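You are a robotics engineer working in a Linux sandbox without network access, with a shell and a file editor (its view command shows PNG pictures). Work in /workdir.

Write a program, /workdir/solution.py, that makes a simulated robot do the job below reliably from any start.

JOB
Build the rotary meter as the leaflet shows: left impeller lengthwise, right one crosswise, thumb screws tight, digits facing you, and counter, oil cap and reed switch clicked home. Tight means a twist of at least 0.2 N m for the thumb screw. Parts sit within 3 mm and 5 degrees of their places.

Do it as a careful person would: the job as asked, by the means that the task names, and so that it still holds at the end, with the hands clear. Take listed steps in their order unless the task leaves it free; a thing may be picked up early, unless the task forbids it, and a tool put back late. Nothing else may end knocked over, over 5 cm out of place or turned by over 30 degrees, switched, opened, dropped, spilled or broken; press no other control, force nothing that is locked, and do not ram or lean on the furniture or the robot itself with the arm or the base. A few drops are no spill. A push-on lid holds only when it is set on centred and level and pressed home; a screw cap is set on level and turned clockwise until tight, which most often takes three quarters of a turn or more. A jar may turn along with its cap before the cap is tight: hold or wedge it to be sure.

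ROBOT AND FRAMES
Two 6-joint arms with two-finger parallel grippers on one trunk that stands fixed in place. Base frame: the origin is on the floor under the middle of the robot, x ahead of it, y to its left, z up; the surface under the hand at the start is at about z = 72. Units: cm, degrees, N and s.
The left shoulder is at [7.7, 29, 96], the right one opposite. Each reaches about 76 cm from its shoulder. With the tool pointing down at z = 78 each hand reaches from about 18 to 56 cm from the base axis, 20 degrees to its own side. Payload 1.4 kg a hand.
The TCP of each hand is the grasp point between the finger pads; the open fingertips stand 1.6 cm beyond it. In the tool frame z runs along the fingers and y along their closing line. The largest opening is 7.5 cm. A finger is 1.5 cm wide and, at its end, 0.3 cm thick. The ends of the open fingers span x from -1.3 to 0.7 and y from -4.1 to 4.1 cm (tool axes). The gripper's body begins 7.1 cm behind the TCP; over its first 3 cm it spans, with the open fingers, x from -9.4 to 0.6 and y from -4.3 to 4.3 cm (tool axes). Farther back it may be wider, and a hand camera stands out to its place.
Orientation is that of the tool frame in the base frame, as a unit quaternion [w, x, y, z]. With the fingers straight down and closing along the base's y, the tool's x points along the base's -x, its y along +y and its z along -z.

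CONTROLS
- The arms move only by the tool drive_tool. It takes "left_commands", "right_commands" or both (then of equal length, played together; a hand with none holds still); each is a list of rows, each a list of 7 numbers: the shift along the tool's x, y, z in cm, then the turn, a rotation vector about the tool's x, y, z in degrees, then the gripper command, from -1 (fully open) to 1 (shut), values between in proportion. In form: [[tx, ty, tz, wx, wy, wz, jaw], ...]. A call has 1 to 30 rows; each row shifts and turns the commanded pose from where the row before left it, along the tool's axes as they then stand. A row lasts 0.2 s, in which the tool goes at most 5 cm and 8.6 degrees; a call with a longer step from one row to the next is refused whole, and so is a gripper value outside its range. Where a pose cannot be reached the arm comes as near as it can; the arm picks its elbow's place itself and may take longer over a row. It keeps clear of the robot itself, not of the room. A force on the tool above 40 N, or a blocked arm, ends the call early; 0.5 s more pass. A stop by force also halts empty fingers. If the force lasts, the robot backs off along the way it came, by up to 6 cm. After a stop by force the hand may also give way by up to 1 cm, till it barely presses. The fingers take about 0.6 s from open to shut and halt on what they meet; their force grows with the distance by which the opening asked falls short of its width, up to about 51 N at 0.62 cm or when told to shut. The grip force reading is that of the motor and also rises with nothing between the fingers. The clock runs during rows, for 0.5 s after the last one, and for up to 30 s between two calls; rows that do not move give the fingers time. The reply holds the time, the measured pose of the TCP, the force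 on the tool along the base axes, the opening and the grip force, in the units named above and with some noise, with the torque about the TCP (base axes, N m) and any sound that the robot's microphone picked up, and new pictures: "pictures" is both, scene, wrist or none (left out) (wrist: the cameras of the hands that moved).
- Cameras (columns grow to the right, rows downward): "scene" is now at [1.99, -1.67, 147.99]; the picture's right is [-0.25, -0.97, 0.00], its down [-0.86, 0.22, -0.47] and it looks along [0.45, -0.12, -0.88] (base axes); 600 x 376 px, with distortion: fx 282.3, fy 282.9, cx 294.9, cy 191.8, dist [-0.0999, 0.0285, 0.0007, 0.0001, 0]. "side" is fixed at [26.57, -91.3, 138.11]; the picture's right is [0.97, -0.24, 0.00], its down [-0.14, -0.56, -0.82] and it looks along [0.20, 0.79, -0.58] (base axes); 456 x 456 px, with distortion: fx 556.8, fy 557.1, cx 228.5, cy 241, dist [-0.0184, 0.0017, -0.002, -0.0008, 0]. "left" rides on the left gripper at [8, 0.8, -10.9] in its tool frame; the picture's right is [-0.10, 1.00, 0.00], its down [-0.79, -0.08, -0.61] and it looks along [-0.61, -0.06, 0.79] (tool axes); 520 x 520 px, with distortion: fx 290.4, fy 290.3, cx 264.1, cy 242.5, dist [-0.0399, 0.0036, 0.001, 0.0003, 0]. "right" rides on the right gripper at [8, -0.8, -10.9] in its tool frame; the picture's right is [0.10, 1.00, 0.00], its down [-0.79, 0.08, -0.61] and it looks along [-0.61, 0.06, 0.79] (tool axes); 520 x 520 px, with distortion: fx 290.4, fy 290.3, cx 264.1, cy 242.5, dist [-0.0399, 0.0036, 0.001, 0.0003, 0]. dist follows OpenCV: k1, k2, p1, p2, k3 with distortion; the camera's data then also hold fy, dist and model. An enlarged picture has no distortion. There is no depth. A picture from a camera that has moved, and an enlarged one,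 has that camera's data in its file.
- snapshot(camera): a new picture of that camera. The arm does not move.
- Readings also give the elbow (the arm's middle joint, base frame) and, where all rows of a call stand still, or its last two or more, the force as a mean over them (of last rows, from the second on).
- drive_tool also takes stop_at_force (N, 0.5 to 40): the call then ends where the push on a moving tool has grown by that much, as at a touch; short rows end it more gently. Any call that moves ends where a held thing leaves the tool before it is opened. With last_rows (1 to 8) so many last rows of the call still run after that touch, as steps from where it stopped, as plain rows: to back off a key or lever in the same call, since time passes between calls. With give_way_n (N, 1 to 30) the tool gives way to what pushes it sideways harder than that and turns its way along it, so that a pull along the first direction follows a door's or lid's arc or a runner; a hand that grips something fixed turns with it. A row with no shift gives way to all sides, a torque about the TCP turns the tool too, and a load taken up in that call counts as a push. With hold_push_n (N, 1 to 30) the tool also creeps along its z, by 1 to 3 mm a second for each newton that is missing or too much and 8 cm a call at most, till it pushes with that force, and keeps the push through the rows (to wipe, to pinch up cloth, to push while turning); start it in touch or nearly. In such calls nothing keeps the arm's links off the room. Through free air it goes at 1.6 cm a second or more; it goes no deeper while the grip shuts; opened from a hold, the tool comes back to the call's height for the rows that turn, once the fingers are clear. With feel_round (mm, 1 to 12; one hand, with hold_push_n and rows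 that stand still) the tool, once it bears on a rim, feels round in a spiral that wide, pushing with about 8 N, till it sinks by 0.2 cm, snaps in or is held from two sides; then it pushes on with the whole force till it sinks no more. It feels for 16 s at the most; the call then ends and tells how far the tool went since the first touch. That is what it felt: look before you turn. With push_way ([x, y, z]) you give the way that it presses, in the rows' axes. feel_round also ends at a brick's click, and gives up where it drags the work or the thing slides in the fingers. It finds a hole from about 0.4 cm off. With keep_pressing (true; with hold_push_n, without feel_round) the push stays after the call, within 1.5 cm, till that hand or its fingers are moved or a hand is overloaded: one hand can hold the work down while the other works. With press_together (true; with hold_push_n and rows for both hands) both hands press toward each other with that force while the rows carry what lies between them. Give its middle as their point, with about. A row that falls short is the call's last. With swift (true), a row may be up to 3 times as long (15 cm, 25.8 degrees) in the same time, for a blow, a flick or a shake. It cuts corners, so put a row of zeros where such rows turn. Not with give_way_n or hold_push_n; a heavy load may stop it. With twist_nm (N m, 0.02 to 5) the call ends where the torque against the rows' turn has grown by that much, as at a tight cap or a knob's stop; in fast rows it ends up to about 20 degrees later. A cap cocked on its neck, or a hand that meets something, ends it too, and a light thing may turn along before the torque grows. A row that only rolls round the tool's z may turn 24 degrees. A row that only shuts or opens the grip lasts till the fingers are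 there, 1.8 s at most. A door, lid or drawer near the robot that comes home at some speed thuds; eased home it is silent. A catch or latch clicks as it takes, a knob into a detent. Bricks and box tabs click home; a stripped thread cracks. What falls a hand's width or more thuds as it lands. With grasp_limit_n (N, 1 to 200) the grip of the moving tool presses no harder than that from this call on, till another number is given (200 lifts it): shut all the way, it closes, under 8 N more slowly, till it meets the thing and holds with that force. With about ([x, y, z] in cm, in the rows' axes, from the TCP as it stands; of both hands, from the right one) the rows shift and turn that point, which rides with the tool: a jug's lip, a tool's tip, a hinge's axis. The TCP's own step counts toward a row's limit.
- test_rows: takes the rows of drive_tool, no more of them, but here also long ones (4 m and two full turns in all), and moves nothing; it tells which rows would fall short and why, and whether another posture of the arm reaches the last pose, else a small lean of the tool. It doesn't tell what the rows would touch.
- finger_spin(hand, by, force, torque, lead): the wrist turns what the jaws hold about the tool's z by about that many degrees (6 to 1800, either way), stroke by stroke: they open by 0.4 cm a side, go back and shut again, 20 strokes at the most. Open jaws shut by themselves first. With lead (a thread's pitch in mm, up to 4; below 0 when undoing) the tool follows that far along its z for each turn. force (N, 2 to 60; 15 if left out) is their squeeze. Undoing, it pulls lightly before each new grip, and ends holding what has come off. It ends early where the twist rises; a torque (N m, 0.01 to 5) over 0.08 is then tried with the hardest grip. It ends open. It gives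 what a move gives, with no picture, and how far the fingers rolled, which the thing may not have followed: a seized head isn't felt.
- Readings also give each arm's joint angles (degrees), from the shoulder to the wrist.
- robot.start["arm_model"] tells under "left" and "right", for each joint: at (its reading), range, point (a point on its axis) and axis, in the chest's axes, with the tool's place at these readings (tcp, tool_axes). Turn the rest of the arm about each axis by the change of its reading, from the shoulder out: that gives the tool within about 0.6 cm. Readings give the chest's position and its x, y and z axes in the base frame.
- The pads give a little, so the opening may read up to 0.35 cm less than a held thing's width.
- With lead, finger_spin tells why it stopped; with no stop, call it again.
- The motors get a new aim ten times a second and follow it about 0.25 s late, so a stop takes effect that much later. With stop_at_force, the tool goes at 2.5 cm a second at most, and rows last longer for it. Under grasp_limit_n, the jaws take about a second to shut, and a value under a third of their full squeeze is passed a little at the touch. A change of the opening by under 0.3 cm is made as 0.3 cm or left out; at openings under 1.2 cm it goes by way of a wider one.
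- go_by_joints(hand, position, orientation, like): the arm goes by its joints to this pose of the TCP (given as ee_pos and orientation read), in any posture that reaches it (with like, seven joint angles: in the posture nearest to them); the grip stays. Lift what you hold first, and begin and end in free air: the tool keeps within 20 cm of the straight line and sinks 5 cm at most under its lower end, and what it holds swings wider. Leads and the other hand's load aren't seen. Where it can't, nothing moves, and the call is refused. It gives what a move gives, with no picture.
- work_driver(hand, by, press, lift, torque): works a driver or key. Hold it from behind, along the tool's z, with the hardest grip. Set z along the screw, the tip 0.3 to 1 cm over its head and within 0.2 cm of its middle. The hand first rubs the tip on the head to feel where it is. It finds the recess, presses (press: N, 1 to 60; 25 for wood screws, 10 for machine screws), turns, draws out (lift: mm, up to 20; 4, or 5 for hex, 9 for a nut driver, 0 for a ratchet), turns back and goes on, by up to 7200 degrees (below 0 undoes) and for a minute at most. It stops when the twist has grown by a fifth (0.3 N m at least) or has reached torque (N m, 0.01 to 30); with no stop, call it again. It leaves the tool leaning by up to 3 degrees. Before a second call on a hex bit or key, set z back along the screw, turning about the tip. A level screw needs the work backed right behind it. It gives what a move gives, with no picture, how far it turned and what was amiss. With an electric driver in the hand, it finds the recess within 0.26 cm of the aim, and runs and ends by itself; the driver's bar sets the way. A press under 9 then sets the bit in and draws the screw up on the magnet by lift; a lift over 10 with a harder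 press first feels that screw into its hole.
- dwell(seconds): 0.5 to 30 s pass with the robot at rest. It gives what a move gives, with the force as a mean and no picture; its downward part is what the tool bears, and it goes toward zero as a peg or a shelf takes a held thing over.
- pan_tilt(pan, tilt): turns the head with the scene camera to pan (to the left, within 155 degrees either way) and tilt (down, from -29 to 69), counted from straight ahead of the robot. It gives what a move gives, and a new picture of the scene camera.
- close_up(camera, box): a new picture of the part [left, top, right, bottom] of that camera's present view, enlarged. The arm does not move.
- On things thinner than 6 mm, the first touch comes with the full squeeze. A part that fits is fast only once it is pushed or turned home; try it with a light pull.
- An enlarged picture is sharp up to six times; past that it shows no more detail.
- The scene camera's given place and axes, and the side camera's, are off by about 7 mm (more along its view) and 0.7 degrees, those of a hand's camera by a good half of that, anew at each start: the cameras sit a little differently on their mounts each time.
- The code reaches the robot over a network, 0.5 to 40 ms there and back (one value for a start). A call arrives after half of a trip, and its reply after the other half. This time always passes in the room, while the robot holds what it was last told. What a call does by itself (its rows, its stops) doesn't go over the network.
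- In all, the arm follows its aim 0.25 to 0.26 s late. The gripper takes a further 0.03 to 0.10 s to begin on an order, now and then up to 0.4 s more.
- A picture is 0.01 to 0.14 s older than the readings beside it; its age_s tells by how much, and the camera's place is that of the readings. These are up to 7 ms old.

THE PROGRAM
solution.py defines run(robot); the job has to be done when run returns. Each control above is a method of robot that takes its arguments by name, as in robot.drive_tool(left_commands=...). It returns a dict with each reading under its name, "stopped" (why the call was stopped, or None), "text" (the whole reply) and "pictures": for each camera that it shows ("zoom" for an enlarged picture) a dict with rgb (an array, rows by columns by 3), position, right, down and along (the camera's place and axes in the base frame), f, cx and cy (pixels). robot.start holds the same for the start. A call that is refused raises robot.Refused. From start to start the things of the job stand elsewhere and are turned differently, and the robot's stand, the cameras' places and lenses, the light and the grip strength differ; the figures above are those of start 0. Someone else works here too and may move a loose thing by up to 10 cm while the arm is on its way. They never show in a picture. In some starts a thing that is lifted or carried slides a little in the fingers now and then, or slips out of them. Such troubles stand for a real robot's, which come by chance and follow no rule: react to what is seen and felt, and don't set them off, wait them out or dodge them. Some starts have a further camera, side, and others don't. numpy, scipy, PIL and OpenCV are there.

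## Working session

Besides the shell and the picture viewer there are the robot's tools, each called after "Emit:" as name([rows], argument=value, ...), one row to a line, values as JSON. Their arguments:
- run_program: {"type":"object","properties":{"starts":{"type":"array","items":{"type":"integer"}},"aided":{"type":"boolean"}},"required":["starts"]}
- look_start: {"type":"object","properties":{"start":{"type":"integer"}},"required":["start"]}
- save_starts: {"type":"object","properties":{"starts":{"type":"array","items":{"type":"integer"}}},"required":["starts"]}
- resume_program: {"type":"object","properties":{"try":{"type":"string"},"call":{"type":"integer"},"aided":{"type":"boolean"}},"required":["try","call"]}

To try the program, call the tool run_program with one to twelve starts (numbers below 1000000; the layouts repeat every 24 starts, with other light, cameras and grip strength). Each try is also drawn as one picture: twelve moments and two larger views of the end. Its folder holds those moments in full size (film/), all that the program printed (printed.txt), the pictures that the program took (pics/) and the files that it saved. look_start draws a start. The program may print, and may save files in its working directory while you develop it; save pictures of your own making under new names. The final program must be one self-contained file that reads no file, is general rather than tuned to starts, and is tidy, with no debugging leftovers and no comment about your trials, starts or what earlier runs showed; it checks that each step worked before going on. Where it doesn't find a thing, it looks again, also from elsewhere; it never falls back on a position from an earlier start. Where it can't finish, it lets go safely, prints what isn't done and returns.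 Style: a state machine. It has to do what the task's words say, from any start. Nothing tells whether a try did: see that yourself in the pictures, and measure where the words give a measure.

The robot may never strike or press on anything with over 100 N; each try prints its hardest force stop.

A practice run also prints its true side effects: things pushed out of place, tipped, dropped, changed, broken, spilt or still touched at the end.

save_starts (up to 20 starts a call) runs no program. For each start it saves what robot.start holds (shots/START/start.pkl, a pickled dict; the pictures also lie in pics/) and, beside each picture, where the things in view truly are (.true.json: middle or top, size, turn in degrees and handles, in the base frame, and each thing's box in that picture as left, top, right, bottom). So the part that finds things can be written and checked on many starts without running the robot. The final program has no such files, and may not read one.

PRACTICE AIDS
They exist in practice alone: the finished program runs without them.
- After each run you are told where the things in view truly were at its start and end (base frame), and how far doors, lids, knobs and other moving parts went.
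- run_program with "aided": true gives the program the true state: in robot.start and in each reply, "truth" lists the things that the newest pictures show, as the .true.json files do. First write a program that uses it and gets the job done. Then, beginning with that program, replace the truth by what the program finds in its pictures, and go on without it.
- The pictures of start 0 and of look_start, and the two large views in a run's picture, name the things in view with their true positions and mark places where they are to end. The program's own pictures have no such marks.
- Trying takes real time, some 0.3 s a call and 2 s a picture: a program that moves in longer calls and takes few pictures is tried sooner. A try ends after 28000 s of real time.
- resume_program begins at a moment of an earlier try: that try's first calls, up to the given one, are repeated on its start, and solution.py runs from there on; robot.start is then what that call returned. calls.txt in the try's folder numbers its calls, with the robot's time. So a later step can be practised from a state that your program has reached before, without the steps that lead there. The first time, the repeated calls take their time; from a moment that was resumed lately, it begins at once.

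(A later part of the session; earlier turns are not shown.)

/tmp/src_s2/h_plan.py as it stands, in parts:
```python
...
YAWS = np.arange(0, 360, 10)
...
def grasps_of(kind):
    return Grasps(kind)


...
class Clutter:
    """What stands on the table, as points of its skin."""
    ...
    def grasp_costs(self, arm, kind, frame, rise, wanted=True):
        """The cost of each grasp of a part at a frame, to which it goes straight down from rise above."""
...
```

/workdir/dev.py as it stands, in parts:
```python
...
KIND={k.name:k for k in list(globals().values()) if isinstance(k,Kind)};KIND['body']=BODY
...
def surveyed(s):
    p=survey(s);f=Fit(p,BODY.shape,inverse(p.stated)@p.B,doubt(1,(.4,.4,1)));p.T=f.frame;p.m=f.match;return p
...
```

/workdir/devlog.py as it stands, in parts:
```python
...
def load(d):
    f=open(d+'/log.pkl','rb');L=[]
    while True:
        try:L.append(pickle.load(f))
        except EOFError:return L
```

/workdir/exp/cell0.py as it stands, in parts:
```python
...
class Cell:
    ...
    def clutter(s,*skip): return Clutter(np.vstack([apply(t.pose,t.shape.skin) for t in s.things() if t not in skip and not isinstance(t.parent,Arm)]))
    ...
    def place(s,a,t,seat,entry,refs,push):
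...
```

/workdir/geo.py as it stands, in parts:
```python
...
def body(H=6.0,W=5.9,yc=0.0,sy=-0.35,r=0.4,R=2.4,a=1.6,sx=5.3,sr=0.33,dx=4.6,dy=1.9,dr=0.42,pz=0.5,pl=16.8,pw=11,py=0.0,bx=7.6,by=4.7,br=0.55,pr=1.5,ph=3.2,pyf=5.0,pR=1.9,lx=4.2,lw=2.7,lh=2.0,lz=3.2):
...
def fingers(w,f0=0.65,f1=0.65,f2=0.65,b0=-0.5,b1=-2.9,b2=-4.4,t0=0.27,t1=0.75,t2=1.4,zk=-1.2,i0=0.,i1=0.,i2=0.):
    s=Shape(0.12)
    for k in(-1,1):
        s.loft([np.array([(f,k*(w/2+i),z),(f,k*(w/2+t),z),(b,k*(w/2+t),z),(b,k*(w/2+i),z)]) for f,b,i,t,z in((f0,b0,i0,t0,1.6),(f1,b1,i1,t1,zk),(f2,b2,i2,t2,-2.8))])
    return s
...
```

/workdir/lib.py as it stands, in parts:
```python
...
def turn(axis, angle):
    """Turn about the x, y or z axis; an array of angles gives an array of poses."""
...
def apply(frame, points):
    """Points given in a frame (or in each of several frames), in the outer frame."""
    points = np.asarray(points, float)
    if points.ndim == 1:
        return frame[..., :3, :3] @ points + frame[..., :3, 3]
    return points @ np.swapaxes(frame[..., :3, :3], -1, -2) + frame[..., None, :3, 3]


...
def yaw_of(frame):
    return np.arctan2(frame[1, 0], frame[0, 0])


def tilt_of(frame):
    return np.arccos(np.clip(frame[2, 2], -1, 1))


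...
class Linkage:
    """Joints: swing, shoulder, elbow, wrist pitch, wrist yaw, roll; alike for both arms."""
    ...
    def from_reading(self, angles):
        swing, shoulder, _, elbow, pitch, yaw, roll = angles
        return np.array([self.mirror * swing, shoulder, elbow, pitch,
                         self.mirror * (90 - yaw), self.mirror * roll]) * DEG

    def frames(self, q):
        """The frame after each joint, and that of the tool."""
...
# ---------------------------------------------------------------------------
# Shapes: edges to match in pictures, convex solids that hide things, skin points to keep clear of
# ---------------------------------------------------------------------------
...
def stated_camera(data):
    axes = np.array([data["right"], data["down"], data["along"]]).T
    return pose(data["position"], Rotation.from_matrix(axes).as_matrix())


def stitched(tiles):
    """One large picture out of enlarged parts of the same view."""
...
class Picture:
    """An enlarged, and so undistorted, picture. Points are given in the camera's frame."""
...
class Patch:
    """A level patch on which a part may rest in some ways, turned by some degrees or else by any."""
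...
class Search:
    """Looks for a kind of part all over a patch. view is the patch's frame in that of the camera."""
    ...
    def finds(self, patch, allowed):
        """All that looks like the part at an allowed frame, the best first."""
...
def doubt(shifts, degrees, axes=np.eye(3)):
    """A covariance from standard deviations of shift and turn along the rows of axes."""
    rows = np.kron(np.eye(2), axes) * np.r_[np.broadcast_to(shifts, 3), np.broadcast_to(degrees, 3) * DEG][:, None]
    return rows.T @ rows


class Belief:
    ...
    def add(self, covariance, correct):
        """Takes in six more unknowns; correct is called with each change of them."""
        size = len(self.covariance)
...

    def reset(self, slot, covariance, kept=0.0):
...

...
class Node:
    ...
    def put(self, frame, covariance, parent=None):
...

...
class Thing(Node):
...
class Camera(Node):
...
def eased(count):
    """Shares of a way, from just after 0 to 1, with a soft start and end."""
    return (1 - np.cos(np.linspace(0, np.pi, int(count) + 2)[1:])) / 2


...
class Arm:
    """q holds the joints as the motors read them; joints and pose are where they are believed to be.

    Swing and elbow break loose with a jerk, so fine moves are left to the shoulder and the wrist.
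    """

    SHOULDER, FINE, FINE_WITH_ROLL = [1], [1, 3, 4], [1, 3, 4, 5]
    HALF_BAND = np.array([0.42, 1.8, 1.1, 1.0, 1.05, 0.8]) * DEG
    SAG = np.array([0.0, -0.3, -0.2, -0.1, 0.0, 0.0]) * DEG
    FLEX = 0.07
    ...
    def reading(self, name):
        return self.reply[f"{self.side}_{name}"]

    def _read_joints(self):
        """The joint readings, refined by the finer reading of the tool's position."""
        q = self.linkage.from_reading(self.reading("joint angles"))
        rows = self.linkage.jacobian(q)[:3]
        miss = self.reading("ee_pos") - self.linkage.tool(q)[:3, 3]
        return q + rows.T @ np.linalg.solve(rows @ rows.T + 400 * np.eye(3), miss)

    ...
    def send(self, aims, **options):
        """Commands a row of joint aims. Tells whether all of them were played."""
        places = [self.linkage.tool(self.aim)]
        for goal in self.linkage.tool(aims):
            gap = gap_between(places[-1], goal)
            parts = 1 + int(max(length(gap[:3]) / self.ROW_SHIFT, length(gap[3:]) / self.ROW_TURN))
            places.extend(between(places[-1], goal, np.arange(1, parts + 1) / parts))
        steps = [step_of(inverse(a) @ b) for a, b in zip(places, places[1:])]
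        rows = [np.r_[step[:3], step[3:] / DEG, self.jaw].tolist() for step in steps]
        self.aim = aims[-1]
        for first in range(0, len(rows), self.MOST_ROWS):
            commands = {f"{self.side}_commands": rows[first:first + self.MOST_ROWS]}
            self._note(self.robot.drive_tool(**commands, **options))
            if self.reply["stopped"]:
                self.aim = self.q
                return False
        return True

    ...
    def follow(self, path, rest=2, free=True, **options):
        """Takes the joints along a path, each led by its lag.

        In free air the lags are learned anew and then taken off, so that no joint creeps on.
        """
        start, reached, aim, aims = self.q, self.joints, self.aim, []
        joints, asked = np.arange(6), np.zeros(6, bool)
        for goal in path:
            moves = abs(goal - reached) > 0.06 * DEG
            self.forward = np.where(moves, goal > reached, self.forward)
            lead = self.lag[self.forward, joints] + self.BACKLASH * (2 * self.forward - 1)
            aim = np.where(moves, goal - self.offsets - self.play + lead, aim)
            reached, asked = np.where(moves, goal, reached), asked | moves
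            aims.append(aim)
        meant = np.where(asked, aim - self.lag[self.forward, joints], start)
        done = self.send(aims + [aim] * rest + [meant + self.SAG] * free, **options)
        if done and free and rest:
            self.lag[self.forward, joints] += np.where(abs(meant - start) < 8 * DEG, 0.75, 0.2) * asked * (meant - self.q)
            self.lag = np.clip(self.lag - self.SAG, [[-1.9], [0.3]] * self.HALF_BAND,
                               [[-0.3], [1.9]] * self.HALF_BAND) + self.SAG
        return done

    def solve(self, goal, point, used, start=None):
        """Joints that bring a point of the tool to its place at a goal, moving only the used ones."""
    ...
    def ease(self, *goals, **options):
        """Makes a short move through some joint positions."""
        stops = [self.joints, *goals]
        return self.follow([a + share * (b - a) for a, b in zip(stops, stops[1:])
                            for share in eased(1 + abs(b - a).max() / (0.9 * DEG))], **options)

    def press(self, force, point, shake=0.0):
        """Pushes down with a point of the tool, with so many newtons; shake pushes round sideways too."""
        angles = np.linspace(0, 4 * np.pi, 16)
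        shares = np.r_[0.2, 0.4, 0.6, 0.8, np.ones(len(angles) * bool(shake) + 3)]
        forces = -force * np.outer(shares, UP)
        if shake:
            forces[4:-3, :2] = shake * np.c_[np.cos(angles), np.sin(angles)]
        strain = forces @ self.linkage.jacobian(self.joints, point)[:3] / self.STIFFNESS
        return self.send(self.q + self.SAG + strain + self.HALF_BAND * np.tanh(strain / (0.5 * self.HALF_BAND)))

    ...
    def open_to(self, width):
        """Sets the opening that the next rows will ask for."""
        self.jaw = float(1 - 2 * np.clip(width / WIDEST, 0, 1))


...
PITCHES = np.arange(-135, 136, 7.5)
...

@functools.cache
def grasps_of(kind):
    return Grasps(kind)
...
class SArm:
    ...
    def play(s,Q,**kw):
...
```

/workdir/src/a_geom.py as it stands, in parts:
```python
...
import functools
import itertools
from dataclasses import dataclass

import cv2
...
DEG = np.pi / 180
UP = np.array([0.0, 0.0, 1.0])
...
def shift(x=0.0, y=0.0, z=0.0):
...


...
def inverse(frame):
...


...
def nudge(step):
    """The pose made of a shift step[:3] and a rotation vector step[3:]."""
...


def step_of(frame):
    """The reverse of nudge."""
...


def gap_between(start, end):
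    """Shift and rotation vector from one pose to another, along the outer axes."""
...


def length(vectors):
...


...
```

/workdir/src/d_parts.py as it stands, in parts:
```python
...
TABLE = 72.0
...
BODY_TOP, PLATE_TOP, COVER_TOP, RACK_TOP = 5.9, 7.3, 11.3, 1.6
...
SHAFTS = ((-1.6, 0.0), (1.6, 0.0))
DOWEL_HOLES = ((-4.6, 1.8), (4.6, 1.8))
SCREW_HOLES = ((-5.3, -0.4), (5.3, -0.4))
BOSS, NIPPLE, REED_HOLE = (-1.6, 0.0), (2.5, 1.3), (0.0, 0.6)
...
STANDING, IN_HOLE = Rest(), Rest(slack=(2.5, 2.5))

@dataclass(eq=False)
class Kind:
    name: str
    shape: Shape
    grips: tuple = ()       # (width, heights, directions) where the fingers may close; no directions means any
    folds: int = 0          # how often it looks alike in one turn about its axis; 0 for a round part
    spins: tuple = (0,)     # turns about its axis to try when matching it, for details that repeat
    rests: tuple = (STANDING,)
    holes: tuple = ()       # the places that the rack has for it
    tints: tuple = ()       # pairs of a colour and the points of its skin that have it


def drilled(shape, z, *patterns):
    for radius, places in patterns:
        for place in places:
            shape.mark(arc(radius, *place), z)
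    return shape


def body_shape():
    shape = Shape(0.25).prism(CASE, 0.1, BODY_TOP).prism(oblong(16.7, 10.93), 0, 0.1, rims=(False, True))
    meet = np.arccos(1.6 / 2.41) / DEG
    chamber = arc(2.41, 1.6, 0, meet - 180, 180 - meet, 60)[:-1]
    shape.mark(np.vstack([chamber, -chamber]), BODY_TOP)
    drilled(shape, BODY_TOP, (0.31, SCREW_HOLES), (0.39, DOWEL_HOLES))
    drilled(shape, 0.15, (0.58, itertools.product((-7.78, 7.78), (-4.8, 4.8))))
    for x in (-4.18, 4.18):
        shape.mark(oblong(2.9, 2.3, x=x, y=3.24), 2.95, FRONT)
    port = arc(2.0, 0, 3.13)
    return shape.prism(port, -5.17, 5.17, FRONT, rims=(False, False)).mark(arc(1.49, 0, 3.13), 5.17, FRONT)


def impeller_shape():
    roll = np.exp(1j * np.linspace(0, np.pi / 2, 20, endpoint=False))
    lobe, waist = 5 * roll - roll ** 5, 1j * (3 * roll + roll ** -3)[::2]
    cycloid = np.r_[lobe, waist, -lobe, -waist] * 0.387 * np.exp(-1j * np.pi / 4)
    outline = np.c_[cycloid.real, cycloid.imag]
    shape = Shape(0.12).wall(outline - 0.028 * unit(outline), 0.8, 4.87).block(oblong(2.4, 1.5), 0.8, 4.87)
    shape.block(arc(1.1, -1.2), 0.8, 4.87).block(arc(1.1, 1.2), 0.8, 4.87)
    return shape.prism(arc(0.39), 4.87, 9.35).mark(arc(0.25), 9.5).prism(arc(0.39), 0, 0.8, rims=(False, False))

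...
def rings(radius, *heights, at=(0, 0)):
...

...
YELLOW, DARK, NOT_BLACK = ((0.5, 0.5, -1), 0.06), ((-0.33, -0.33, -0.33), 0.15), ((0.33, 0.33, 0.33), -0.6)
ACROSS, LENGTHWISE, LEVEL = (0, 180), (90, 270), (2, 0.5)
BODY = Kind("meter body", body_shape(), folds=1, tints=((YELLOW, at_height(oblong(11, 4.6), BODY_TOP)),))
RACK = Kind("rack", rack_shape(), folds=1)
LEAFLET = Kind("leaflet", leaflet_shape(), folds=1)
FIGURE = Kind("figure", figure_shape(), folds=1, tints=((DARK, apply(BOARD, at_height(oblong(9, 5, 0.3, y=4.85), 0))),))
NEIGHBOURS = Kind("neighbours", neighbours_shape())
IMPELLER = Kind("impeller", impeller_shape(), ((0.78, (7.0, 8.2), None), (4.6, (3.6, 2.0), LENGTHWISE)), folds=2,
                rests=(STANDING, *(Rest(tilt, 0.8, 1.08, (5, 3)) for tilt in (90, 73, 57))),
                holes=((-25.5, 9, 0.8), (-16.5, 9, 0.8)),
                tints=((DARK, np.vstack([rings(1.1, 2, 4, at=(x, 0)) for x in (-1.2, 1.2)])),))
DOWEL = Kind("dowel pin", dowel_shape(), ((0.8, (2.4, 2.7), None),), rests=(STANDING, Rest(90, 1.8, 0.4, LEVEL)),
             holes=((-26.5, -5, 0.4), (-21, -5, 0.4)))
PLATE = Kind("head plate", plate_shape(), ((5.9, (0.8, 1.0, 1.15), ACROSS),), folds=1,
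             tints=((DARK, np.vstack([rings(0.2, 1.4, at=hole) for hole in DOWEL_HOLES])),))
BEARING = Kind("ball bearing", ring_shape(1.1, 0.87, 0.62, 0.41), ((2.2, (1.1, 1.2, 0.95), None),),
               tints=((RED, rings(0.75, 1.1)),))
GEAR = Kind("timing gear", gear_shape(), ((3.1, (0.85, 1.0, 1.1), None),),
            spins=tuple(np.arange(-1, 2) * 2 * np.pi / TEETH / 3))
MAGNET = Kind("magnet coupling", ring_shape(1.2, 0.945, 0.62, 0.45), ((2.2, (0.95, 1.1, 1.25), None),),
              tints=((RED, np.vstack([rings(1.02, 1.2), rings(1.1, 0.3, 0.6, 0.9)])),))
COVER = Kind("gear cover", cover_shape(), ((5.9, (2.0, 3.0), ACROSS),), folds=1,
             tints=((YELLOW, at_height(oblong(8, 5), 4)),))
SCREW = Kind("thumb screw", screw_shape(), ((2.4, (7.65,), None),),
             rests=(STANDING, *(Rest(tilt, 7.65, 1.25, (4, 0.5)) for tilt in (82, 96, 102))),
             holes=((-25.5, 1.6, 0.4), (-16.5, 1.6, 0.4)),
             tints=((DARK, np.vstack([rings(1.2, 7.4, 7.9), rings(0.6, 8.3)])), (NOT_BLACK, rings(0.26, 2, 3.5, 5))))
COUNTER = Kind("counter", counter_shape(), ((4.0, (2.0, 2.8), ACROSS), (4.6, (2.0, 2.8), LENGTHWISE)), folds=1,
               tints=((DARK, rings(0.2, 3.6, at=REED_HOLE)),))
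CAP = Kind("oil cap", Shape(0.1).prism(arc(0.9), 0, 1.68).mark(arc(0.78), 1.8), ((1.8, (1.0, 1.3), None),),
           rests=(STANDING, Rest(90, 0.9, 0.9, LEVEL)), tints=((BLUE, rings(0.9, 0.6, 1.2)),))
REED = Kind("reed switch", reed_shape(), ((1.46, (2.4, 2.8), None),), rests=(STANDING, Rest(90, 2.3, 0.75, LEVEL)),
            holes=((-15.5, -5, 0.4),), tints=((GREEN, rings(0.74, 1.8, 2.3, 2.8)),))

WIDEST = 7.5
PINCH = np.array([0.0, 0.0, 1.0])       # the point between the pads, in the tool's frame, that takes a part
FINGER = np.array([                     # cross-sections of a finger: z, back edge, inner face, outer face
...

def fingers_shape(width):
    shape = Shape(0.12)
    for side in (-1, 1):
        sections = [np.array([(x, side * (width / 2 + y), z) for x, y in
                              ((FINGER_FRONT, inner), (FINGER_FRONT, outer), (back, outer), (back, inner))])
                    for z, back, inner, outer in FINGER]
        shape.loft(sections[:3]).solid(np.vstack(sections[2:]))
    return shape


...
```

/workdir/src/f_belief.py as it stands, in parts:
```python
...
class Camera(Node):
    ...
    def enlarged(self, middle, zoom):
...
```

```bash
cd /workdir && cp -r src /tmp/src_old && cat > src/g_arm.py <<'E'
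# ---------------------------------------------------------------------------
# Driving an arm whose soft joints trail their aims by a band of friction
# ---------------------------------------------------------------------------

class Mishap(Exception):
    """A step did not work as it should."""


def eased(count):
    """Shares of a way, from just after 0 to 1, with a soft start and end."""
    return (1 - np.cos(np.linspace(0, np.pi, int(count) + 2)[1:])) / 2


def between(start, end, shares):
    gap = gap_between(start, end)
    return np.array([pose(start[:3, 3] + share * gap[:3], nudge(share * gap)[:3, :3] @ start[:3, :3])
                     for share in shares])


class Arm:
    """q holds the joints as the motors read them; joints and pose are where they are believed to be."""

    HALF_BAND = np.array([0.5, 1.97, 0.85, 1.11, 1.25, 0.88]) * DEG
    SAG = np.array([0.0, -0.36, -0.15, -0.18, 0.0, 0.0]) * DEG
    LEARNING = np.array([0.3, 0.25, 0.2, 0.6, 0.6, 0.6])
    USUAL_REACH, BAND_PER_REACH, FLEX = 46.6, 0.016, 0.07
    BACKLASH = np.array([0.06, 0, 0, 0, 0.06, 0.05]) * DEG
    STIFFNESS = np.array([8000, 8000, 8000, 1000, 1000, 1000])       # N cm per radian
    PLAY = np.diag((np.array([0.1, 0.12, 0.15, 0.2, 0.15, 0.2]) * DEG) ** 2)
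    ROW_SHIFT, ROW_TURN, MOST_ROWS = 4.9, 8.4 * DEG, 30

    def __init__(self, robot, side, belief):
        self.robot, self.side, self.belief = robot, side, belief
        self.linkage = Linkage(robot.start, side)
        self.reply = robot.start
        self.q = self.aim = self._read_joints()
        self.parking = np.array([-70 * self.linkage.mirror, -18, 110, 70, 0, 0]) * DEG
        self.forward = np.zeros(6, int)     # the way that each joint went last
        self.learned = np.zeros((2, 6))     # what each joint lags beyond the usual, backward and forward
        self.jaw = -1.0
        self.held = None
        self.adrift = self.heard_click = False
        self.offsets, self.play = np.zeros(6), np.zeros(6)
        self.offset_slot = belief.add(np.eye(6) * (1.6 * DEG) ** 2, self.offsets.__iadd__)
        self.play_slot = belief.add(self.PLAY, self.play.__iadd__)
        mount = inverse(self.linkage.tool(self.q)) @ stated_camera(robot.start["pictures"][side])
        self.camera = Camera(robot, side, belief, mount, doubt((0.35, 0.35, 0.45), 0.4), self)
        self.fingers = Thing(belief, Kind("fingers", fingers_shape(WIDEST)))
        self.fingers.put(np.eye(4), doubt(0.01, 0.05), self)

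    def reading(self, name):
        return self.reply[f"{self.side}_{name}"]

    def _read_joints(self):
        """The joint readings, refined by the finer reading of the tool's position."""
        q = self.linkage.from_reading(self.reading("joint angles"))
        rows = self.linkage.jacobian(q)[:3]
        miss = self.reading("ee_pos") - self.linkage.tool(q)[:3, 3]
        return q + rows.T @ np.linalg.solve(rows @ rows.T + 400 * np.eye(3), miss)

    @property
    def width(self):
        return self.reading("width")

    @property
    def joints(self):
        slack = self.FLEX * (self.aim - self.q - self.SAG) + self.BACKLASH * (2 * self.forward - 1)
        return self.q + self.offsets + self.play - slack

    @property
    def pose(self):
        return self.linkage.tool(self.joints)

    def jacobian(self):
        rows = np.zeros((6, len(self.belief.covariance)))
        rows[:, self.offset_slot] = rows[:, self.play_slot] = self.linkage.jacobian(
            self.joints, inverse(self.pose)[:3, 3])
        return rows

    def _half_band(self, q):
        reach = length(self.linkage.frames(q)[4][:2, 3] - self.linkage.base[:2])
        return self.HALF_BAND * [1, 1 + self.BAND_PER_REACH * (reach - self.USUAL_REACH), 1, 1, 1, 1]

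    def _strain(self, q, point, forces):
        """By how much the aims must lead the joints for a point of the tool to exert a force."""
        return forces @ self.linkage.jacobian(q, point)[:3] / self.STIFFNESS

    def _sag(self, q):
        return self.SAG + self._strain(q, PINCH, UP * (self.held.kind.weight if self.held else 0))

    def note(self, reply):
        self.reply, before = reply, self.q
        self.q = self._read_joints()
        kept = np.exp(-np.sqrt(max(abs(self.q - before).max() - 0.1 * DEG, 0) / (40 * DEG)))
        self.belief.reset(self.play_slot, self.PLAY, kept)
        self.play *= kept
        self.learned *= np.sqrt(kept)
        self.fingers.shape = fingers_shape(self.width)
        self.heard_click |= bool(re.search("heard:.*(snap|click)", reply["text"]))

    def send(self, aims, **options):
        """Commands a row of joint aims."""
        places = [self.linkage.tool(self.aim)]
        for goal in self.linkage.tool(aims):
            gap = gap_between(places[-1], goal)
            parts = 1 + int(max(length(gap[:3]) / self.ROW_SHIFT, length(gap[3:]) / self.ROW_TURN))
            places.extend(between(places[-1], goal, np.arange(1, parts + 1) / parts))
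        steps = [step_of(inverse(a) @ b) for a, b in zip(places, places[1:])]
        rows = [np.r_[step[:3], step[3:] / DEG, self.jaw].tolist() for step in steps]
        self.adrift = True
        for first in range(0, len(rows), self.MOST_ROWS):
            commands = {f"{self.side}_commands": rows[first:first + self.MOST_ROWS]}
            self.note(self.robot.drive_tool(**commands, **options))
            if self.reply["stopped"]:
                self.aim = self.q
                raise Mishap(f"the {self.side} arm was stopped: {self.reply['stopped']}")
        self.aim, self.adrift = aims[-1], False

    def anchor(self):
        """Makes sure of the commanded pose, which a stopped call leaves unknown."""
        self.aim = np.clip(self.q + self._sag(self.q), self.linkage.LOW, self.linkage.HIGH)
        tool = self.linkage.tool(self.aim)
        quaternion = np.roll(Rotation.from_matrix(tool[:3, :3]).as_quat(), 1)
        self.note(self.robot.go_by_joints(hand=self.side, position=tool[:3, 3].tolist(),
                                          orientation=quaternion.tolist(), like=list(self.reading("joint angles"))))
        self.adrift = False

    def follow(self, path, rest=2, free=True):
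        """Takes the joints along a path, each led by its lag.

        In free air the lags are then learned anew and taken off, so that no joint creeps on.
        """
        start, reached, aim, aims = self.q, self.joints, self.aim, []
        joints, asked = np.arange(6), np.zeros(6, bool)
        for goal in path:
            moves = abs(goal - reached) > 0.06 * DEG
            self.forward = np.where(moves, goal > reached, self.forward)
            way, sag = 2 * self.forward - 1, self._sag(goal)
            lag = sag + way * self._half_band(goal) + self.learned[self.forward, joints]
            aim = np.where(moves, goal - self.offsets - self.play + lag + way * self.BACKLASH, aim)
            reached, asked = np.where(moves, goal, reached), asked | moves
            aims.append(aim)
        meant = np.where(asked, aim - lag, start)
        self.send(aims + [aim] * rest + [meant + sag] * free)
        if free and rest:
            gains = self.LEARNING * asked * np.where(abs(meant - start) < 8 * DEG, 1, 0.3)
            self.learned[self.forward, joints] += gains * np.clip(meant - self.q, -0.6 * DEG, 0.6 * DEG)
            self.learned = np.clip(self.learned, -0.7 * DEG, 0.7 * DEG)

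    def ease(self, *goals, **options):
        """Makes a short move through some joint positions."""
        stops = [self.joints, *goals]
        self.follow([a + share * (b - a) for a, b in zip(stops, stops[1:])
                     for share in eased(1 + abs(b - a).max() / (0.9 * DEG))], **options)

    def press(self, force, point, shake=0.0):
        """Pushes down with a point of the tool, with so many newtons; shake pushes round sideways too."""
        angles = np.linspace(0, 4 * np.pi, 16)
        shares = np.r_[0.2, 0.4, 0.6, 0.8, np.ones(len(angles) * bool(shake) + 3)]
        forces = -force * np.outer(shares, UP)
        if shake:
            forces[4:-3, :2] = shake * np.c_[np.cos(angles), np.sin(angles)]
        strain, band = self._strain(self.joints, point, forces), self._half_band(self.q)
        self.send(self.q + self._sag(self.q) + strain + band * np.tanh(strain / (0.5 * band)))

    def relax(self, rows=2):
        self.send(np.linspace(self.aim, self.q + self._sag(self.q), rows + 1)[1:])

    def open_to(self, width):
        """Sets the opening that the next rows will ask for."""
        self.jaw = float(1 - 2 * np.clip(width / WIDEST, 0, 1))

    def work_fingers(self, width):
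        self.open_to(width)
        self.send([self.q + self._sag(self.q)], grasp_limit_n=200)


class Descent:
    """Short moves of a point of the tool along the plumb line over its goal.

    Swing and elbow break loose with a jerk. They are set once, and the rest is left to the shoulder and
    the wrist. goal is a function that gives the tool's pose at the goal, as it is believed at the time.
    """

    def __init__(self, arm, goal, point, roll=False):
        self.arm, self.goal, self.point = arm, goal, point
        self.fine = [1, 3, 4, 5] if roll else [1, 3, 4]

    def _miss(self, q, height=0.0):
        return gap_between(self.arm.linkage.tool(q) @ pose(self.point),
                           shift(z=height) @ self.goal() @ pose(self.point))

    def _solve(self, q, height, used):
        q = np.array(q)
        weights = np.r_[1, 1, 1, np.multiply((1, 1, 2), 5 in used)]
        for _ in range(4):
            rows = weights[:, None] * self.arm.linkage.jacobian(q, self.point)[:, used]
            q[used] += np.linalg.lstsq(rows, weights * self._miss(q, height), rcond=None)[0]
        return q

    @property
    def height(self):
        return -self._miss(self.arm.joints)[2]

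    def ideal(self, height):
        """Joints at a height, with swing and elbow as they should be at the goal."""
        return self._solve(self.arm.linkage.joints(self.goal()), height, self.fine)

    def plumb(self, height):
        """Joints at a height, with swing and elbow as they are."""
        return self._solve(self.arm.joints, height, self.fine)

    def dipped(self, height=0.0):
        """Joints at a height that is reached by the shoulder alone."""
        return self._solve(self.arm.joints, height, [1])

    def square(self, height, degrees):
        """Sets swing and elbow so that the tool will be turned right at the goal."""
        for _ in range(3):
            miss = self._miss(self.plumb(0))[3:] / DEG
            if length(miss[:2]) < degrees and abs(miss[2]) < 4 * degrees:
                break
            self.arm.ease(self.ideal(height))

    def poise(self, height):
        """Goes to where the shoulder alone will take the point on to the goal."""
        self.arm.ease(self._solve(self.plumb(0), height, [1]))

    def trim(self, tolerance):
        """Corrects a poise by the wrist. Tells whether that was needed."""
        for count in range(6):
            wanted, now = self.plumb(0), self.arm.joints
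            if length(self._miss(self.dipped())[:3]) < tolerance and abs(wanted[5] - now[5]) < 0.6 * DEG:
                return count > 0
            wanted[1] = now[1]
            self.arm.follow([wanted])
        return True


E
python3 - <<'E'
p='/workdir/src/a_geom.py';s=open(p).read();s=s.replace('import itertools\n','import itertools\nimport re\n');open(p,'w').write(s)
p='/workdir/src/d_parts.py';s=open(p).read()
s=s.replace('''    tints: tuple = ()       # pairs of a colour and the points of its skin that have it
''','''    tints: tuple = ()       # pairs of a colour and the points of its skin that have it
    weight: float = 0.2     # newtons
''')
s=s.replace("LENGTHWISE)), folds=2,\n","LENGTHWISE)), folds=2,\n").replace("holes=((-25.5, 9, 0.8), (-16.5, 9, 0.8)),","holes=((-25.5, 9, 0.8), (-16.5, 9, 0.8)), weight=1.1,")
s=s.replace("1.15), ACROSS),), folds=1,","1.15), ACROSS),), folds=1, weight=2.8,").replace("3.0), ACROSS),), folds=1,","3.0), ACROSS),), folds=1, weight=5.0,")
s=s.replace("               tints=((DARK, rings(0.2, 3.6, at=REED_HOLE)),))","               tints=((DARK, rings(0.2, 3.6, at=REED_HOLE)),), weight=0.7)")
s=s.replace("def fingers_shape(width):","@functools.cache\ndef fingers_shape(width):")
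open(p,'w').write(s)
E
grep -n "shut #\|lift #\|open #" runs/014_start0/out.txt | head -8 | cut -c1-100; sed -n 25,36p runs/014_start0/calls.txt | cut -c1-200
```

```text
22: shut #33 t425 [ 0.02  0.05  0.15 -0.08 -0.76  1.31] F [-0.3, -0.5, 0.4] w 2.92  
23: lift #34 t427  F [0.4, 0.7, -0.8] w 2.92  
48: open #48 t449  F [-1.8, -0.4, 0.5] w 4.02  
69: shut #64 t474 [-0.04 -0.09 -0.01 -0.13  0.2   1.14] F [-1.5, -1.6, 0.6] w 2.91  
70: lift #65 t476  F [2.3, 5.6, -1.9] w 2.91  
97: open #80 t496  F [-0.6, -0.2, 0.8] w 4.02  
111: shut #90 t515 [ 0.09 -0.02  0.08  0.3   0.01  3.2 ] F [-0.3, 0.6, -0.1] w 2.08  
112: lift #91 t517  F [7.8, -3.5, -2.1] w 2.08  
25 51.5 s close_up
26 54.2 s drive_tool
27 54.2 s close_up
28 55.9 s drive_tool
29 56.6 s drive_tool
30 58.7 s drive_tool
31 58.7 s close_up
32 63.7 s drive_tool
33 63.7 s close_up
34 66.1 s drive_tool
35 66.1 s close_up
36 66.3 s close_up
```

```bash
cd /workdir && python3 - <<'E'
p='/workdir/src/g_arm.py';s=open(p).read()
s=s.replace("self.send([self.q + self._sag(self.q)], grasp_limit_n=200)","self.send([self.q + self._sag(self.q)] * 5)")
open(p,'w').write(s)
p='/workdir/src/f_belief.py';s=open(p).read()
s=s.rstrip()+'''

    def mosaic_of(self, points, zoom):
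        """A picture of some points that is put together from enlarged ones."""
        pixels = np.clip(self.pixels(points), 0, self.size)
        stride = 0.93 * self.size / zoom
        counts = np.maximum(np.ceil(np.ptp(pixels, axis=0) / stride), 1)
        grid = itertools.product(*(np.arange(count) - (count - 1) / 2 for count in counts))
        middle = (pixels.min(0) + pixels.max(0)) / 2
        return Picture(stitched([self.enlarged(middle + stride * place, zoom) for place in grid]))


class Head:
    def __init__(self, robot, belief):
        self.robot, self.belief = robot, belief
        self.pose = stated_camera(robot.start["pictures"]["scene"])
        self.camera = Camera(robot, "scene", belief, np.eye(4), doubt((0.5, 0.5, 0.9), 0.5), self)

    def jacobian(self):
        return np.zeros((6, len(self.belief.covariance)))

    def turn_to(self, point):
        x, y, z = point - self.pose[:3, 3]
        reply = self.robot.pan_tilt(pan=float(np.arctan2(y, x) / DEG),
                                    tilt=float(min(np.arctan2(-z, np.hypot(x, y)) / DEG, 68)))
        self.pose = stated_camera(reply["pictures"]["scene"])


'''
s=s.replace('''    @property
    def middle(self):
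        return apply(self.pose, self.shape.middle)
''','''    @property
    def middle(self):
        return apply(self.pose, self.shape.middle)

    @property
    def corners(self):
        return apply(self.pose, self.shape.corners)
''')
open(p,'w').write(s)
p='/workdir/src/d_parts.py';s=open(p).read()
s=s.replace('''WIDEST = 7.5
''','''
@dataclass(eq=False)
class Place:
    """Where a part is to go, in the frame of the meter's body."""

    name: str
    kind: Kind
    frame: np.ndarray
    gates: tuple = ()       # where it threads in or on: how high above its place, and at which level of the part
    drop: float = 0.0       # it is let go so far above its place, where the fingers can't follow it
    leeway: float = 0.25    # and may be let go so much higher still
    push: float = 3.0       # newtons
    clicks: bool = False

    @property
    def entry(self):
        return self.gates[0][0] if self.gates else 0.0


def both(kind, spots, z, **how):
    return [Place(f"{side} {kind.name}", kind, shift(*spot, z), **how) for side, spot in zip(("left", "right"), spots)]


LEAFLET_STEPS = (
    Place("left impeller", IMPELLER, shift(*SHAFTS[0], 0.9), ((4.2, 0.8), (0.8, 0))),
    Place("right impeller", IMPELLER, shift(*SHAFTS[1], 0.9) @ turn("z", np.pi / 2), ((4.2, 0.8), (0.8, 0))),
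    *both(DOWEL, DOWEL_HOLES, 4.7, gates=((1.2, 0),), push=8),
    Place("head plate", PLATE, shift(z=BODY_TOP), ((4.5, 0), (2.4, 0)), push=6),
    *both(BEARING, SHAFTS, 6.6, gates=((3.8, 0),), drop=0.35, leeway=0.3),
    *both(GEAR, SHAFTS, 7.7, gates=((2.7, 0),), push=6),
    Place("magnet coupling", MAGNET, shift(*SHAFTS[0], 9.1), ((1.3, 0),), push=6),
    Place("gear cover", COVER, shift(z=PLATE_TOP), ((3.1, 0), (1.0, 0)), push=6),
    *both(SCREW, SCREW_HOLES, BODY_TOP, gates=((5.4, 0),), drop=0.5, leeway=2.0, push=0),
    Place("counter", COUNTER, shift(*BOSS, COVER_TOP), ((0.8, 0),), clicks=True),
    Place("oil cap", CAP, shift(*NIPPLE, COVER_TOP), ((0.9, 0),), clicks=True),
    Place("reed switch", REED, shift(*BOSS) @ shift(*REED_HOLE, 13.7), ((1.2, 0),), clicks=True),
)

WIDEST = 7.5
''')
open(p,'w').write(s)
E
cat >> src/h_plan.py <<'E'


@dataclass
class Plan:
    """A hand takes a part with the tool at grasp in the part's frame, and sets it at a place, turned by spin."""

    cost: float
    arm: Arm
    part: Thing
    grasp: np.ndarray
    width: float
    place: Place
    spin: np.ndarray


class Planner:
    """Finds the cheapest way to bring a part to a place: at once, or by setting it down and taking it anew."""

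    DETOUR = 3.0

    def __init__(self, arms, clutter, meter, part):
        self.arms, self.clutter, self.meter, self.part = arms, clutter, meter, part
        self.grasps = grasps_of(part.kind)
        self.taking = self._costs(part.pose, 2.5)

    def _costs(self, frame, rise):
        return [self.clutter.grasp_costs(arm, self.part.kind, frame, rise) for arm in self.arms]

    def _costs_at(self, place):
        return self._costs(shift(z=place.drop) @ self.meter @ place.frame, place.entry + 1.5)

    def _best(self, taking, setting, place):
        """Grasps that differ by a turn after which the part looks the same are one and the same hold."""
        period = self.grasps.period
        taking, setting = (np.reshape(costs, (len(self.arms), len(costs[0]), -1, period)) for costs in (taking, setting))
        total = taking.min(2) + setting.min(2)
        side, row, phase = np.unravel_index(total.argmin(), total.shape)
        first, last = (costs[side, row, :, phase].argmin() * period + phase for costs in (taking, setting))
        return Plan(total.min(), self.arms[side], self.part, self.grasps.frames[row, first], self.grasps.widths[row],
                    place, turn("z", (YAWS[last] - YAWS[first]) * DEG))

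    def plan(self, place):
        setting = self._costs_at(place)
        best = self._best(self.taking, setting, place)
        for spare in self._spare_places():
            if best.cost < self.DETOUR + np.min(self.taking) + np.min(setting) + 0.7:
                break
            resting = self._costs_at(spare)
            detour = self._best(self.taking, resting, spare)
            detour.cost += self.DETOUR + self._best(resting, setting, place).cost
            best = min(best, detour, key=lambda plan: plan.cost)
        return best

    def _room(self, spot, above=0.2):
        points = self.clutter.points
        return length(points[points[:, 2] > TABLE + above, :2] - apply(self.meter, spot)[:2]).min()

    def _spare_places(self):
        """Empty holes of the rack, then a free spot of the mat that both hands reach well."""
        kind = self.part.kind
        for hole in kind.holes:
            if self._room(hole, RACK_TOP + 0.5) > length(kind.shape.corners[:, :2]).max() + 0.5:
                yield Place("rack", kind, shift(*hole), ((RACK_TOP - hole[2], 0),))

        def awkwardness(spot):
            reach = max(abs(length((apply(self.meter, spot) - arm.linkage.base)[:2]) - 40) for arm in self.arms)
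            return reach + 10 * max(kind.shape.radius + 3 - self._room(spot), 0)

        spot = min(itertools.product(range(-28, 29, 2), range(-18, 13, 2), (0,)), key=awkwardness)
        rest = kind.rests[bool(kind.holes)]
        for frame in turn("z", np.arange(0, 360, 45 if rest.lying or kind.folds else 360) * DEG) @ rest.frame:
            yield Place("mat", kind, pose(spot - apply(frame, kind.shape.middle) * (1, 1, 0)) @ frame, leeway=0.6, push=0)


E
python3 build.py; cat > plan.py <<'E'
from dev import *
import os
class FA:
    def __init__(s,st,h): s.linkage=Linkage(st,h);s.side=h
class FT:
    def __init__(s,k,T): s.kind=k;s.shape=k.shape;s.pose=T;s.built=False
def layout(s):
    fn=f'/tmp/lay{s}.pkl'
    if not os.path.exists(fn):
        p=surveyed(s);known=[(BODY,np.eye(4)),(RACK,np.eye(4)),(NEIGHBOURS,np.eye(4))]
        known.append((LEAFLET,Search(p,p.T,FIGURE).finds(Patch((12,20,0),(16,10),(STANDING,),range(-10,11,10)),lambda f:True)[0].frame))
        for t in p.truth:
            if t['name'] not in KIND: continue
            k=KIND[t['name']];c=apply(inverse(p.B),t['centre'])
            if t['tilt']<10: f=inverse(p.B)@pose([*t['centre'][:2],t['foot_top_z'][0]])@turn('z',t['yaw']*DEG)
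            else: f=Search(p,p.T,k).finds(Patch((*c[:2],0),(1,1),k.rests),lambda f:abs(tilt_of(f)/DEG-t['tilt'])<10)[0].frame
            known.append((k,f))
        pickle.dump((p.B,[(k.name,f) for k,f in known],load(p.dir)[0][3]),open(fn,'wb'));surveyed.cache_clear()
    return pickle.load(open(fn,'rb'))
def check(s,B,known,st):
    arms=[FA(st,h) for h in('left','right')];T=[FT(KIND[n],B@f) for n,f in known];out=[];t0=time.time()
    for pl in LEAFLET_STEPS:
        for i in range(3):
            P=[Planner(arms,Clutter(np.vstack([apply(o.pose,o.shape.skin) for o in T if o is not t])),B,t).plan(pl) for t in T if t.kind is pl.kind and not t.built]
            p=min(P,key=lambda p:p.cost)
            tool=B@p.place.frame@p.spin@p.grasp
            out.append('%s %s%.1f p%d/%d%s'%(pl.kind.name.split()[-1][:3],p.arm.side[0].upper(),p.cost,180-tilt_of(p.part.pose@p.grasp)/DEG,180-tilt_of(tool)/DEG,'' if p.place is pl else ' ->'+p.place.name))
            p.part.pose=B@p.place.frame
            if p.place is pl: p.part.built=True;break
    print(s,'%.0fs'%(time.time()-t0),'|'.join(out),flush=True)
if __name__=='__main__':
    for s in map(int,sys.argv[1:]): check(s,*layout(s))
E
(./py plan.py 0 1 2 3 4 5 > /tmp/a.txt 2>&1 &  ./py plan.py 6 7 8 9 10 11 > /tmp/b.txt 2>&1; wait); cat /tmp/a.txt /tmp/b.txt
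```

```text
0 10s imp L0.4 p30/30|imp L0.8 p30/30|pin R0.3 p22/22|pin R0.5 p30/30|pla R0.7 p7/7|bea R0.7 p15/15|bea L2.2 p37/37|gea R0.6 p0/0|gea R1.0 p22/22|cou L1.4 p30/30|cov R0.4 p7/7|scr L0.4 p30/30|scr Linf p86/135|cou R1.3 p7/7|cap R1.1 p22/22|swi R0.6 p15/15
1 12s imp Linf p89/135|imp Linf p88/135|pin R0.2 p15/15|pin R0.3 p22/22|pla R0.8 p7/7|bea R0.8 p7/7|bea R0.7 p0/0|gea R0.7 p0/0|gea R1.7 p22/22|cou R0.5 p15/15|cov R6.7 p37/37 ->mat|cov R0.4 p15/15|scr R0.5 p30/30|scr R13.2 p18/15 ->mat|scr R2.1 p29/52|cou R0.5 p15/15|cap R1.4 p30/30|swi R0.3 p15/15
2 12s imp L2.1 p52/52|imp L19.1 p29/30 ->mat|imp R3.2 p30/59|pin L0.2 p15/15|pin R0.5 p30/30|pla R0.8 p15/15|bea R0.7 p15/15|bea R0.8 p22/22|gea R0.7 p15/15|gea R0.7 p0/0|cou R0.5 p15/15|cov R4.1 p22/22 ->mat|cov L0.7 p22/22|scr L0.3 p22/22|scr L5.7 p27/67|cou R0.4 p15/15|cap R1.0 p22/22|swi R0.4 p22/22
3 8s imp L1.9 p52/52|imp Linf p88/135|pin R0.6 p30/30|pin R0.9 p37/37|pla Linf p135/135|bea R1.4 p22/22|bea R1.4 p22/22|gea R1.0 p22/22|gea R1.1 p22/22|cou R0.7 p22/22|cov R4.5 p7/7 ->mat|cov R1.3 p15/15|scr R0.8 p37/37|scr R1.3 p45/45|cou R2.4 p15/15|cap R1.6 p37/37|swi R0.6 p22/22
4 9s imp R0.5 p30/30|imp R1.4 p45/45|pin R0.2 p15/15|pin R0.3 p22/22|pla Linf p135/135|bea R0.8 p7/7|bea R0.7 p0/0|gea R0.7 p0/0|gea R0.7 p0/0|cou R0.5 p7/7|cov R0.8 p15/15|scr R0.5 p30/30|scr R13.9 p19/15 ->mat|scr R2.1 p29/52|cou R0.4 p15/15|cap R1.3 p30/30|swi R1.1 p37/37
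5 10s imp L0.2 p22/22|imp L0.5 p30/30|pin L0.3 p15/15|pin R0.5 p30/30|pla R1.3 p30/30|bea R0.7 p15/15|bea R0.8 p22/22|gea R0.7 p15/15|gea R0.6 p0/0|cou R0.6 p15/15|cov R0.2 p15/15|scr L0.3 p22/22|scr R0.6 p30/30|cou R0.5 p22/22|cap R1.1 p22/22|swi L1.6 p45/45
6 12s imp L0.2 p22/22|imp L0.4 p22/22|pin R0.2 p15/15|pin R0.3 p22/22|pla R0.6 p7/7|bea R0.5 p7/7|bea R0.6 p7/7|gea R0.5 p7/7|gea R0.6 p7/7|cou R0.3 p0/0|cov R0.2 p7/7|scr L0.3 p22/22|scr Linf p97/135|cou R1.6 p15/15|cap R1.3 p22/22|swi L1.5 p45/45
7 9s imp L0.4 p30/30|imp R0.6 p30/30|pin R0.4 p22/22|pin R0.5 p30/30|pla R1.0 p7/7|bea R0.6 p15/15|bea R0.7 p7/7|gea R0.6 p0/0|gea R0.6 p7/7|cou L1.4 p37/37|cov R0.6 p7/7|scr R0.4 p22/22|scr R0.8 p37/37|cou R0.3 p15/15|cap R1.2 p22/22|swi R0.3 p15/15
8 10s imp R1.0 p37/37|imp L2.2 p52/52|pin R0.3 p22/22|pin R0.5 p30/30|pla Linf p135/135|bea R0.8 p15/15|bea R0.8 p15/15|gea R0.7 p15/15|gea R0.8 p15/15|cou R0.5 p15/15|cov R0.6 p0/0|scr R0.8 p37/37|scr Linf p86/135|cou R0.6 p15/15|cap R1.3 p30/30|swi Linf p89/135
9 7s imp L0.1 p15/15|imp L0.5 p33/22|pin L0.2 p7/7|pin L0.3 p15/15|pla L3.0 p37/37|bea L0.5 p7/7|bea L0.8 p7/7|gea L0.6 p7/7|gea L0.8 p15/15|cou L0.3 p0/0|cov L0.4 p0/0|scr L0.1 p15/15|scr L0.2 p15/15|cou L0.3 p22/22|cap L1.3 p7/7|swi L2.4 p52/52
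10 16s imp L17.8 p22/22 ->mat|imp L3.6 p30/59|imp L21.5 p37/37 ->mat|imp R4.2 p37/52|pin R0.4 p22/22|pin R0.5 p30/30|pla R0.7 p7/7|bea R0.6 p15/15|bea R0.6 p7/7|gea R0.8 p15/15|gea R1.0 p22/22|cou R0.4 p7/7|cov R0.3 p15/15|scr R0.4 p22/22|scr R0.8 p37/37|cou R1.0 p7/7|cap R1.2 p22/22|swi Linf p90/135
11 9s imp R0.3 p22/22|imp R0.9 p37/37|pin R0.1 p15/15|pin R0.2 p15/15|pla R0.9 p7/7|bea R0.6 p7/7|bea R3.0 p37/37|gea R0.5 p0/0|gea R1.2 p0/0|cou R1.1 p30/30|cov R0.4 p0/0|scr R0.3 p22/22|scr R2.5 p28/52|cou R0.5 p0/0|cap R1.3 p22/22|swi R2.1 p45/45
```

```bash
cd /workdir && cat > /tmp/p2.py <<'E'
from plan import *
def rng(P,C):
    G=P.grasps;n=len(PITCHES);o=[]
    for a,c in zip('LR',C):
        m=c.min(1).reshape(-1,n)
        for g,row in enumerate(m):
            if np.isfinite(row).any(): o.append('%s%d['%(a,g)+' '.join('%d:%.0f'%(p,x) for p,x in zip(PITCHES,row) if np.isfinite(x) and (abs(p)>40 or P.part.kind is PLATE))+']')
    return ' '.join(o)
for s,i in ((0,12),(1,0),(3,1),(3,4),(4,4),(8,4),(6,12),(8,12),(8,15),(10,0),(2,1)):
    B,known,st=layout(s);arms=[FA(st,h) for h in('left','right')];T=[FT(KIND[n],B@f) for n,f in known]
    for pl in LEAFLET_STEPS[:i]:
        t=min([t for t in T if t.kind is pl.kind and not t.built],key=lambda t:tilt_of(t.pose));t.pose=B@pl.frame;t.built=True
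    pl=LEAFLET_STEPS[i]
    for t in [t for t in T if t.kind is pl.kind and not t.built]:
        P=Planner(arms,Clutter(np.vstack([apply(o.pose,o.shape.skin) for o in T if o is not t])),B,t)
        print(s,pl.name,'at',apply(t.pose,t.shape.middle),'body',apply(inverse(B)@t.pose,t.shape.middle),'top dir',t.pose[:3,2],'yaw %d'%(yaw_of(t.pose)/DEG));print('   take',rng(P,P.taking));print('   set',rng(P,P._costs_at(pl)))
E
./py /tmp/p2.py
```

```text
0 right thumb screw at [48.29  1.56 73.63] body [-12.06   1.79   1.63] top dir [ 0.95 -0.29 -0.1 ] yaw 72
   take 
   set L0[45:1 52:1 60:1 67:1 75:2] R0[-75:3 -67:3 -60:2 -52:2 -45:1 45:1 52:1 60:1 67:2 75:2]
1 left impeller at [70.25  3.56 72.97] body [-24.06  18.75   0.97] top dir [ 0.94  0.34 -0.  ] yaw 109
   take 
   set L0[45:2 52:1 60:1 67:2] L1[52:1 60:1 67:2 75:3] R0[-60:3 -52:2 -45:1 45:1 52:1 60:1 67:2 75:4] R1[-67:3 -60:2 -52:2 -45:1 45:1 52:1 60:1 67:2 75:3]
1 left impeller at [ 63.3  -14.89  73.04] body [-5.61 11.8   1.04] top dir [ 0.28 -0.96 -0.01] yaw 16
   take 
   set L0[45:2 52:1 60:1 67:2] L1[52:1 60:1 67:2 75:3] R0[-60:3 -52:2 -45:1 45:1 52:1 60:1 67:2 75:4] R1[-67:3 -60:2 -52:2 -45:1 45:1 52:1 60:1 67:2 75:3]
3 right impeller at [63.9  -9.26 73.02] body [-6.24  7.4   1.02] top dir [ 0.   -1.   -0.01] yaw 0
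   take 
   set L0[52:2 60:1 67:2] L1[52:2 60:1 67:2 75:3] R0[-60:3 -52:2 -45:2 45:1 52:1 60:1 67:2 75:3] R1[-67:4 -60:3 -52:2 -45:2 45:1 52:1 60:1 67:2 75:3]
3 head plate at [ 64.7 -38.4  72.7] body [22.9  8.2  0.7] top dir [0. 0. 1.] yaw -50
   take R1[30:2 37:2 45:2] R2[30:1 37:1 45:1]
   set R0[-45:2 -37:1 -30:1 -22:1 -15:1 -7:1 22:1 30:1 37:1 45:1 52:1 60:1 67:2] R1[-45:2 -37:1 -30:1 -22:1 -15:1 -7:1 22:1 30:1 37:1 45:1 52:1 60:2 67:2] R2[-45:2 -37:1 -30:1 -22:1 -15:1 -7:1 22:1 30:1 37:1 45:1 52:1 60:2 67:2]
4 head plate at [ 62.3 -28.1  72.7] body [ 7.6 10.8  0.7] top dir [0. 0. 1.] yaw -108
   take 
   set R0[-60:3 -52:2 -45:1 -37:1 -30:1 -22:1 -15:0 -7:0 0:0 7:0 15:0 22:0 30:0 37:1 45:1 52:1 60:2] R1[-60:3 -52:2 -45:1 -37:1 -30:1 -22:1 -15:1 -7:0 0:0 7:0 15:0 22:0 30:1 37:1 45:1 52:1 60:2] R2[-60:3 -52:2 -45:2 -37:1 -30:1 -22:1 -15:1 -7:1 0:1 7:1 15:1 22:1 30:1 37:1 45:1 52:1 60:2]
8 head plate at [ 61.  -40.8  72.7] body [25.3  9.5  0.7] top dir [0. 0. 1.] yaw -124
   take 
   set L0[52:2 60:2] L1[52:2 60:2] L2[52:2 60:2] R0[-60:3 -52:2 -45:1 -37:1 -30:1 -22:1 -15:1 -7:1 0:1 7:0 15:0 22:0 30:0 37:0 45:1 52:1 60:1 67:2] R1[-60:3 -52:2 -45:1 -37:1 -30:1 -22:1 -15:1 -7:1 0:1 7:1 15:0 22:0 30:0 37:1 45:1 52:1 60:1 67:2] R2[-60:3 -52:2 -45:2 -37:1 -30:1 -22:1 -15:1 -7:1 0:1 7:1 15:1 22:1 30:1 37:1 45:1 52:1 60:2 67:2]
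6 right thumb screw at [54.83 -3.1  72.68] body [-7.4  13.33  0.68] top dir [-0.81 -0.56  0.18] yaw -55
   take 
   set L0[-60:3 -52:2 -45:2 45:1 52:1 60:1 67:1 75:2] R0[-75:3 -67:3 -60:2 -52:2 -45:1 45:1 52:1 60:1 67:2 75:2]
8 right thumb screw at [54.99 -2.74 73.58] body [-12.76   3.49   1.58] top dir [ 0.54 -0.84 -0.08] yaw 32
   take R0[-120:9]
   set L0[52:2 60:1 67:1 75:2] R0[-75:4 -67:3 -60:2 -52:2 -45:1 45:1 52:1 60:1 67:1 75:2]
8 reed switch at [49.26 -6.51 72.76] body [-8.99 -2.24  0.76] top dir [-0.29  0.96 -0.02] yaw -163
   take 
   set L0[45:1 52:1 60:1 67:2 75:2] L1[45:1 52:1 60:1 67:2 75:2] R0[-52:2 -45:2 45:1 52:1 60:1 67:2 75:2] R1[-60:2 -52:2 -45:1 45:1 52:1 60:1 67:2 75:2]
10 left impeller at [64.93 10.47 73.  ] body [-20.97  18.43   1.  ] top dir [ 0.95 -0.31  0.  ] yaw 72
   take L0[127:8]
   set L0[-52:4 -45:2 45:1 52:1 60:1 67:2 75:3] L1[-52:3 -45:2 45:1 52:1 60:1 67:2 75:2] R0[-60:3 -52:2 -45:1 45:1 52:1 60:1 67:2 75:3] R1[-67:3 -60:2 -52:2 -45:1 45:1 52:1 60:1 67:2 75:2]
10 left impeller at [56.73 -2.81 72.95] body [-7.69 10.23  0.95] top dir [ 0.97 -0.25  0.01] yaw 75
   take L1[127:9] L3[112:6] R1[127:8] R2[112:6] R3[112:6]
   set L0[-52:4 -45:2 45:1 52:1 60:1 67:2 75:3] L1[-52:3 -45:2 45:1 52:1 60:1 67:2 75:2] R0[-60:3 -52:2 -45:1 45:1 52:1 60:1 67:2 75:3] R1[-67:3 -60:2 -52:2 -45:1 45:1 52:1 60:1 67:2 75:2]
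2 right impeller at [56.08  0.81 73.04] body [-6.31  9.58  1.04] top dir [-0.07 -1.   -0.01] yaw -3
   take L2[-112:7 -105:7 127:8] L3[-112:7 -105:6 120:7 127:8]
   set L0[-60:3 -52:2 -45:2 45:1 52:1 60:1 67:2 75:3] L1[-67:4 -60:3 -52:2 -45:2 45:1 52:1 60:1 67:2 75:3] R0[-60:3 -52:2 -45:2 45:1 52:1 60:1 67:2 75:3] R1[-67:4 -60:3 -52:2 -45:1 45:1 52:1 60:1 67:2 75:2]
```

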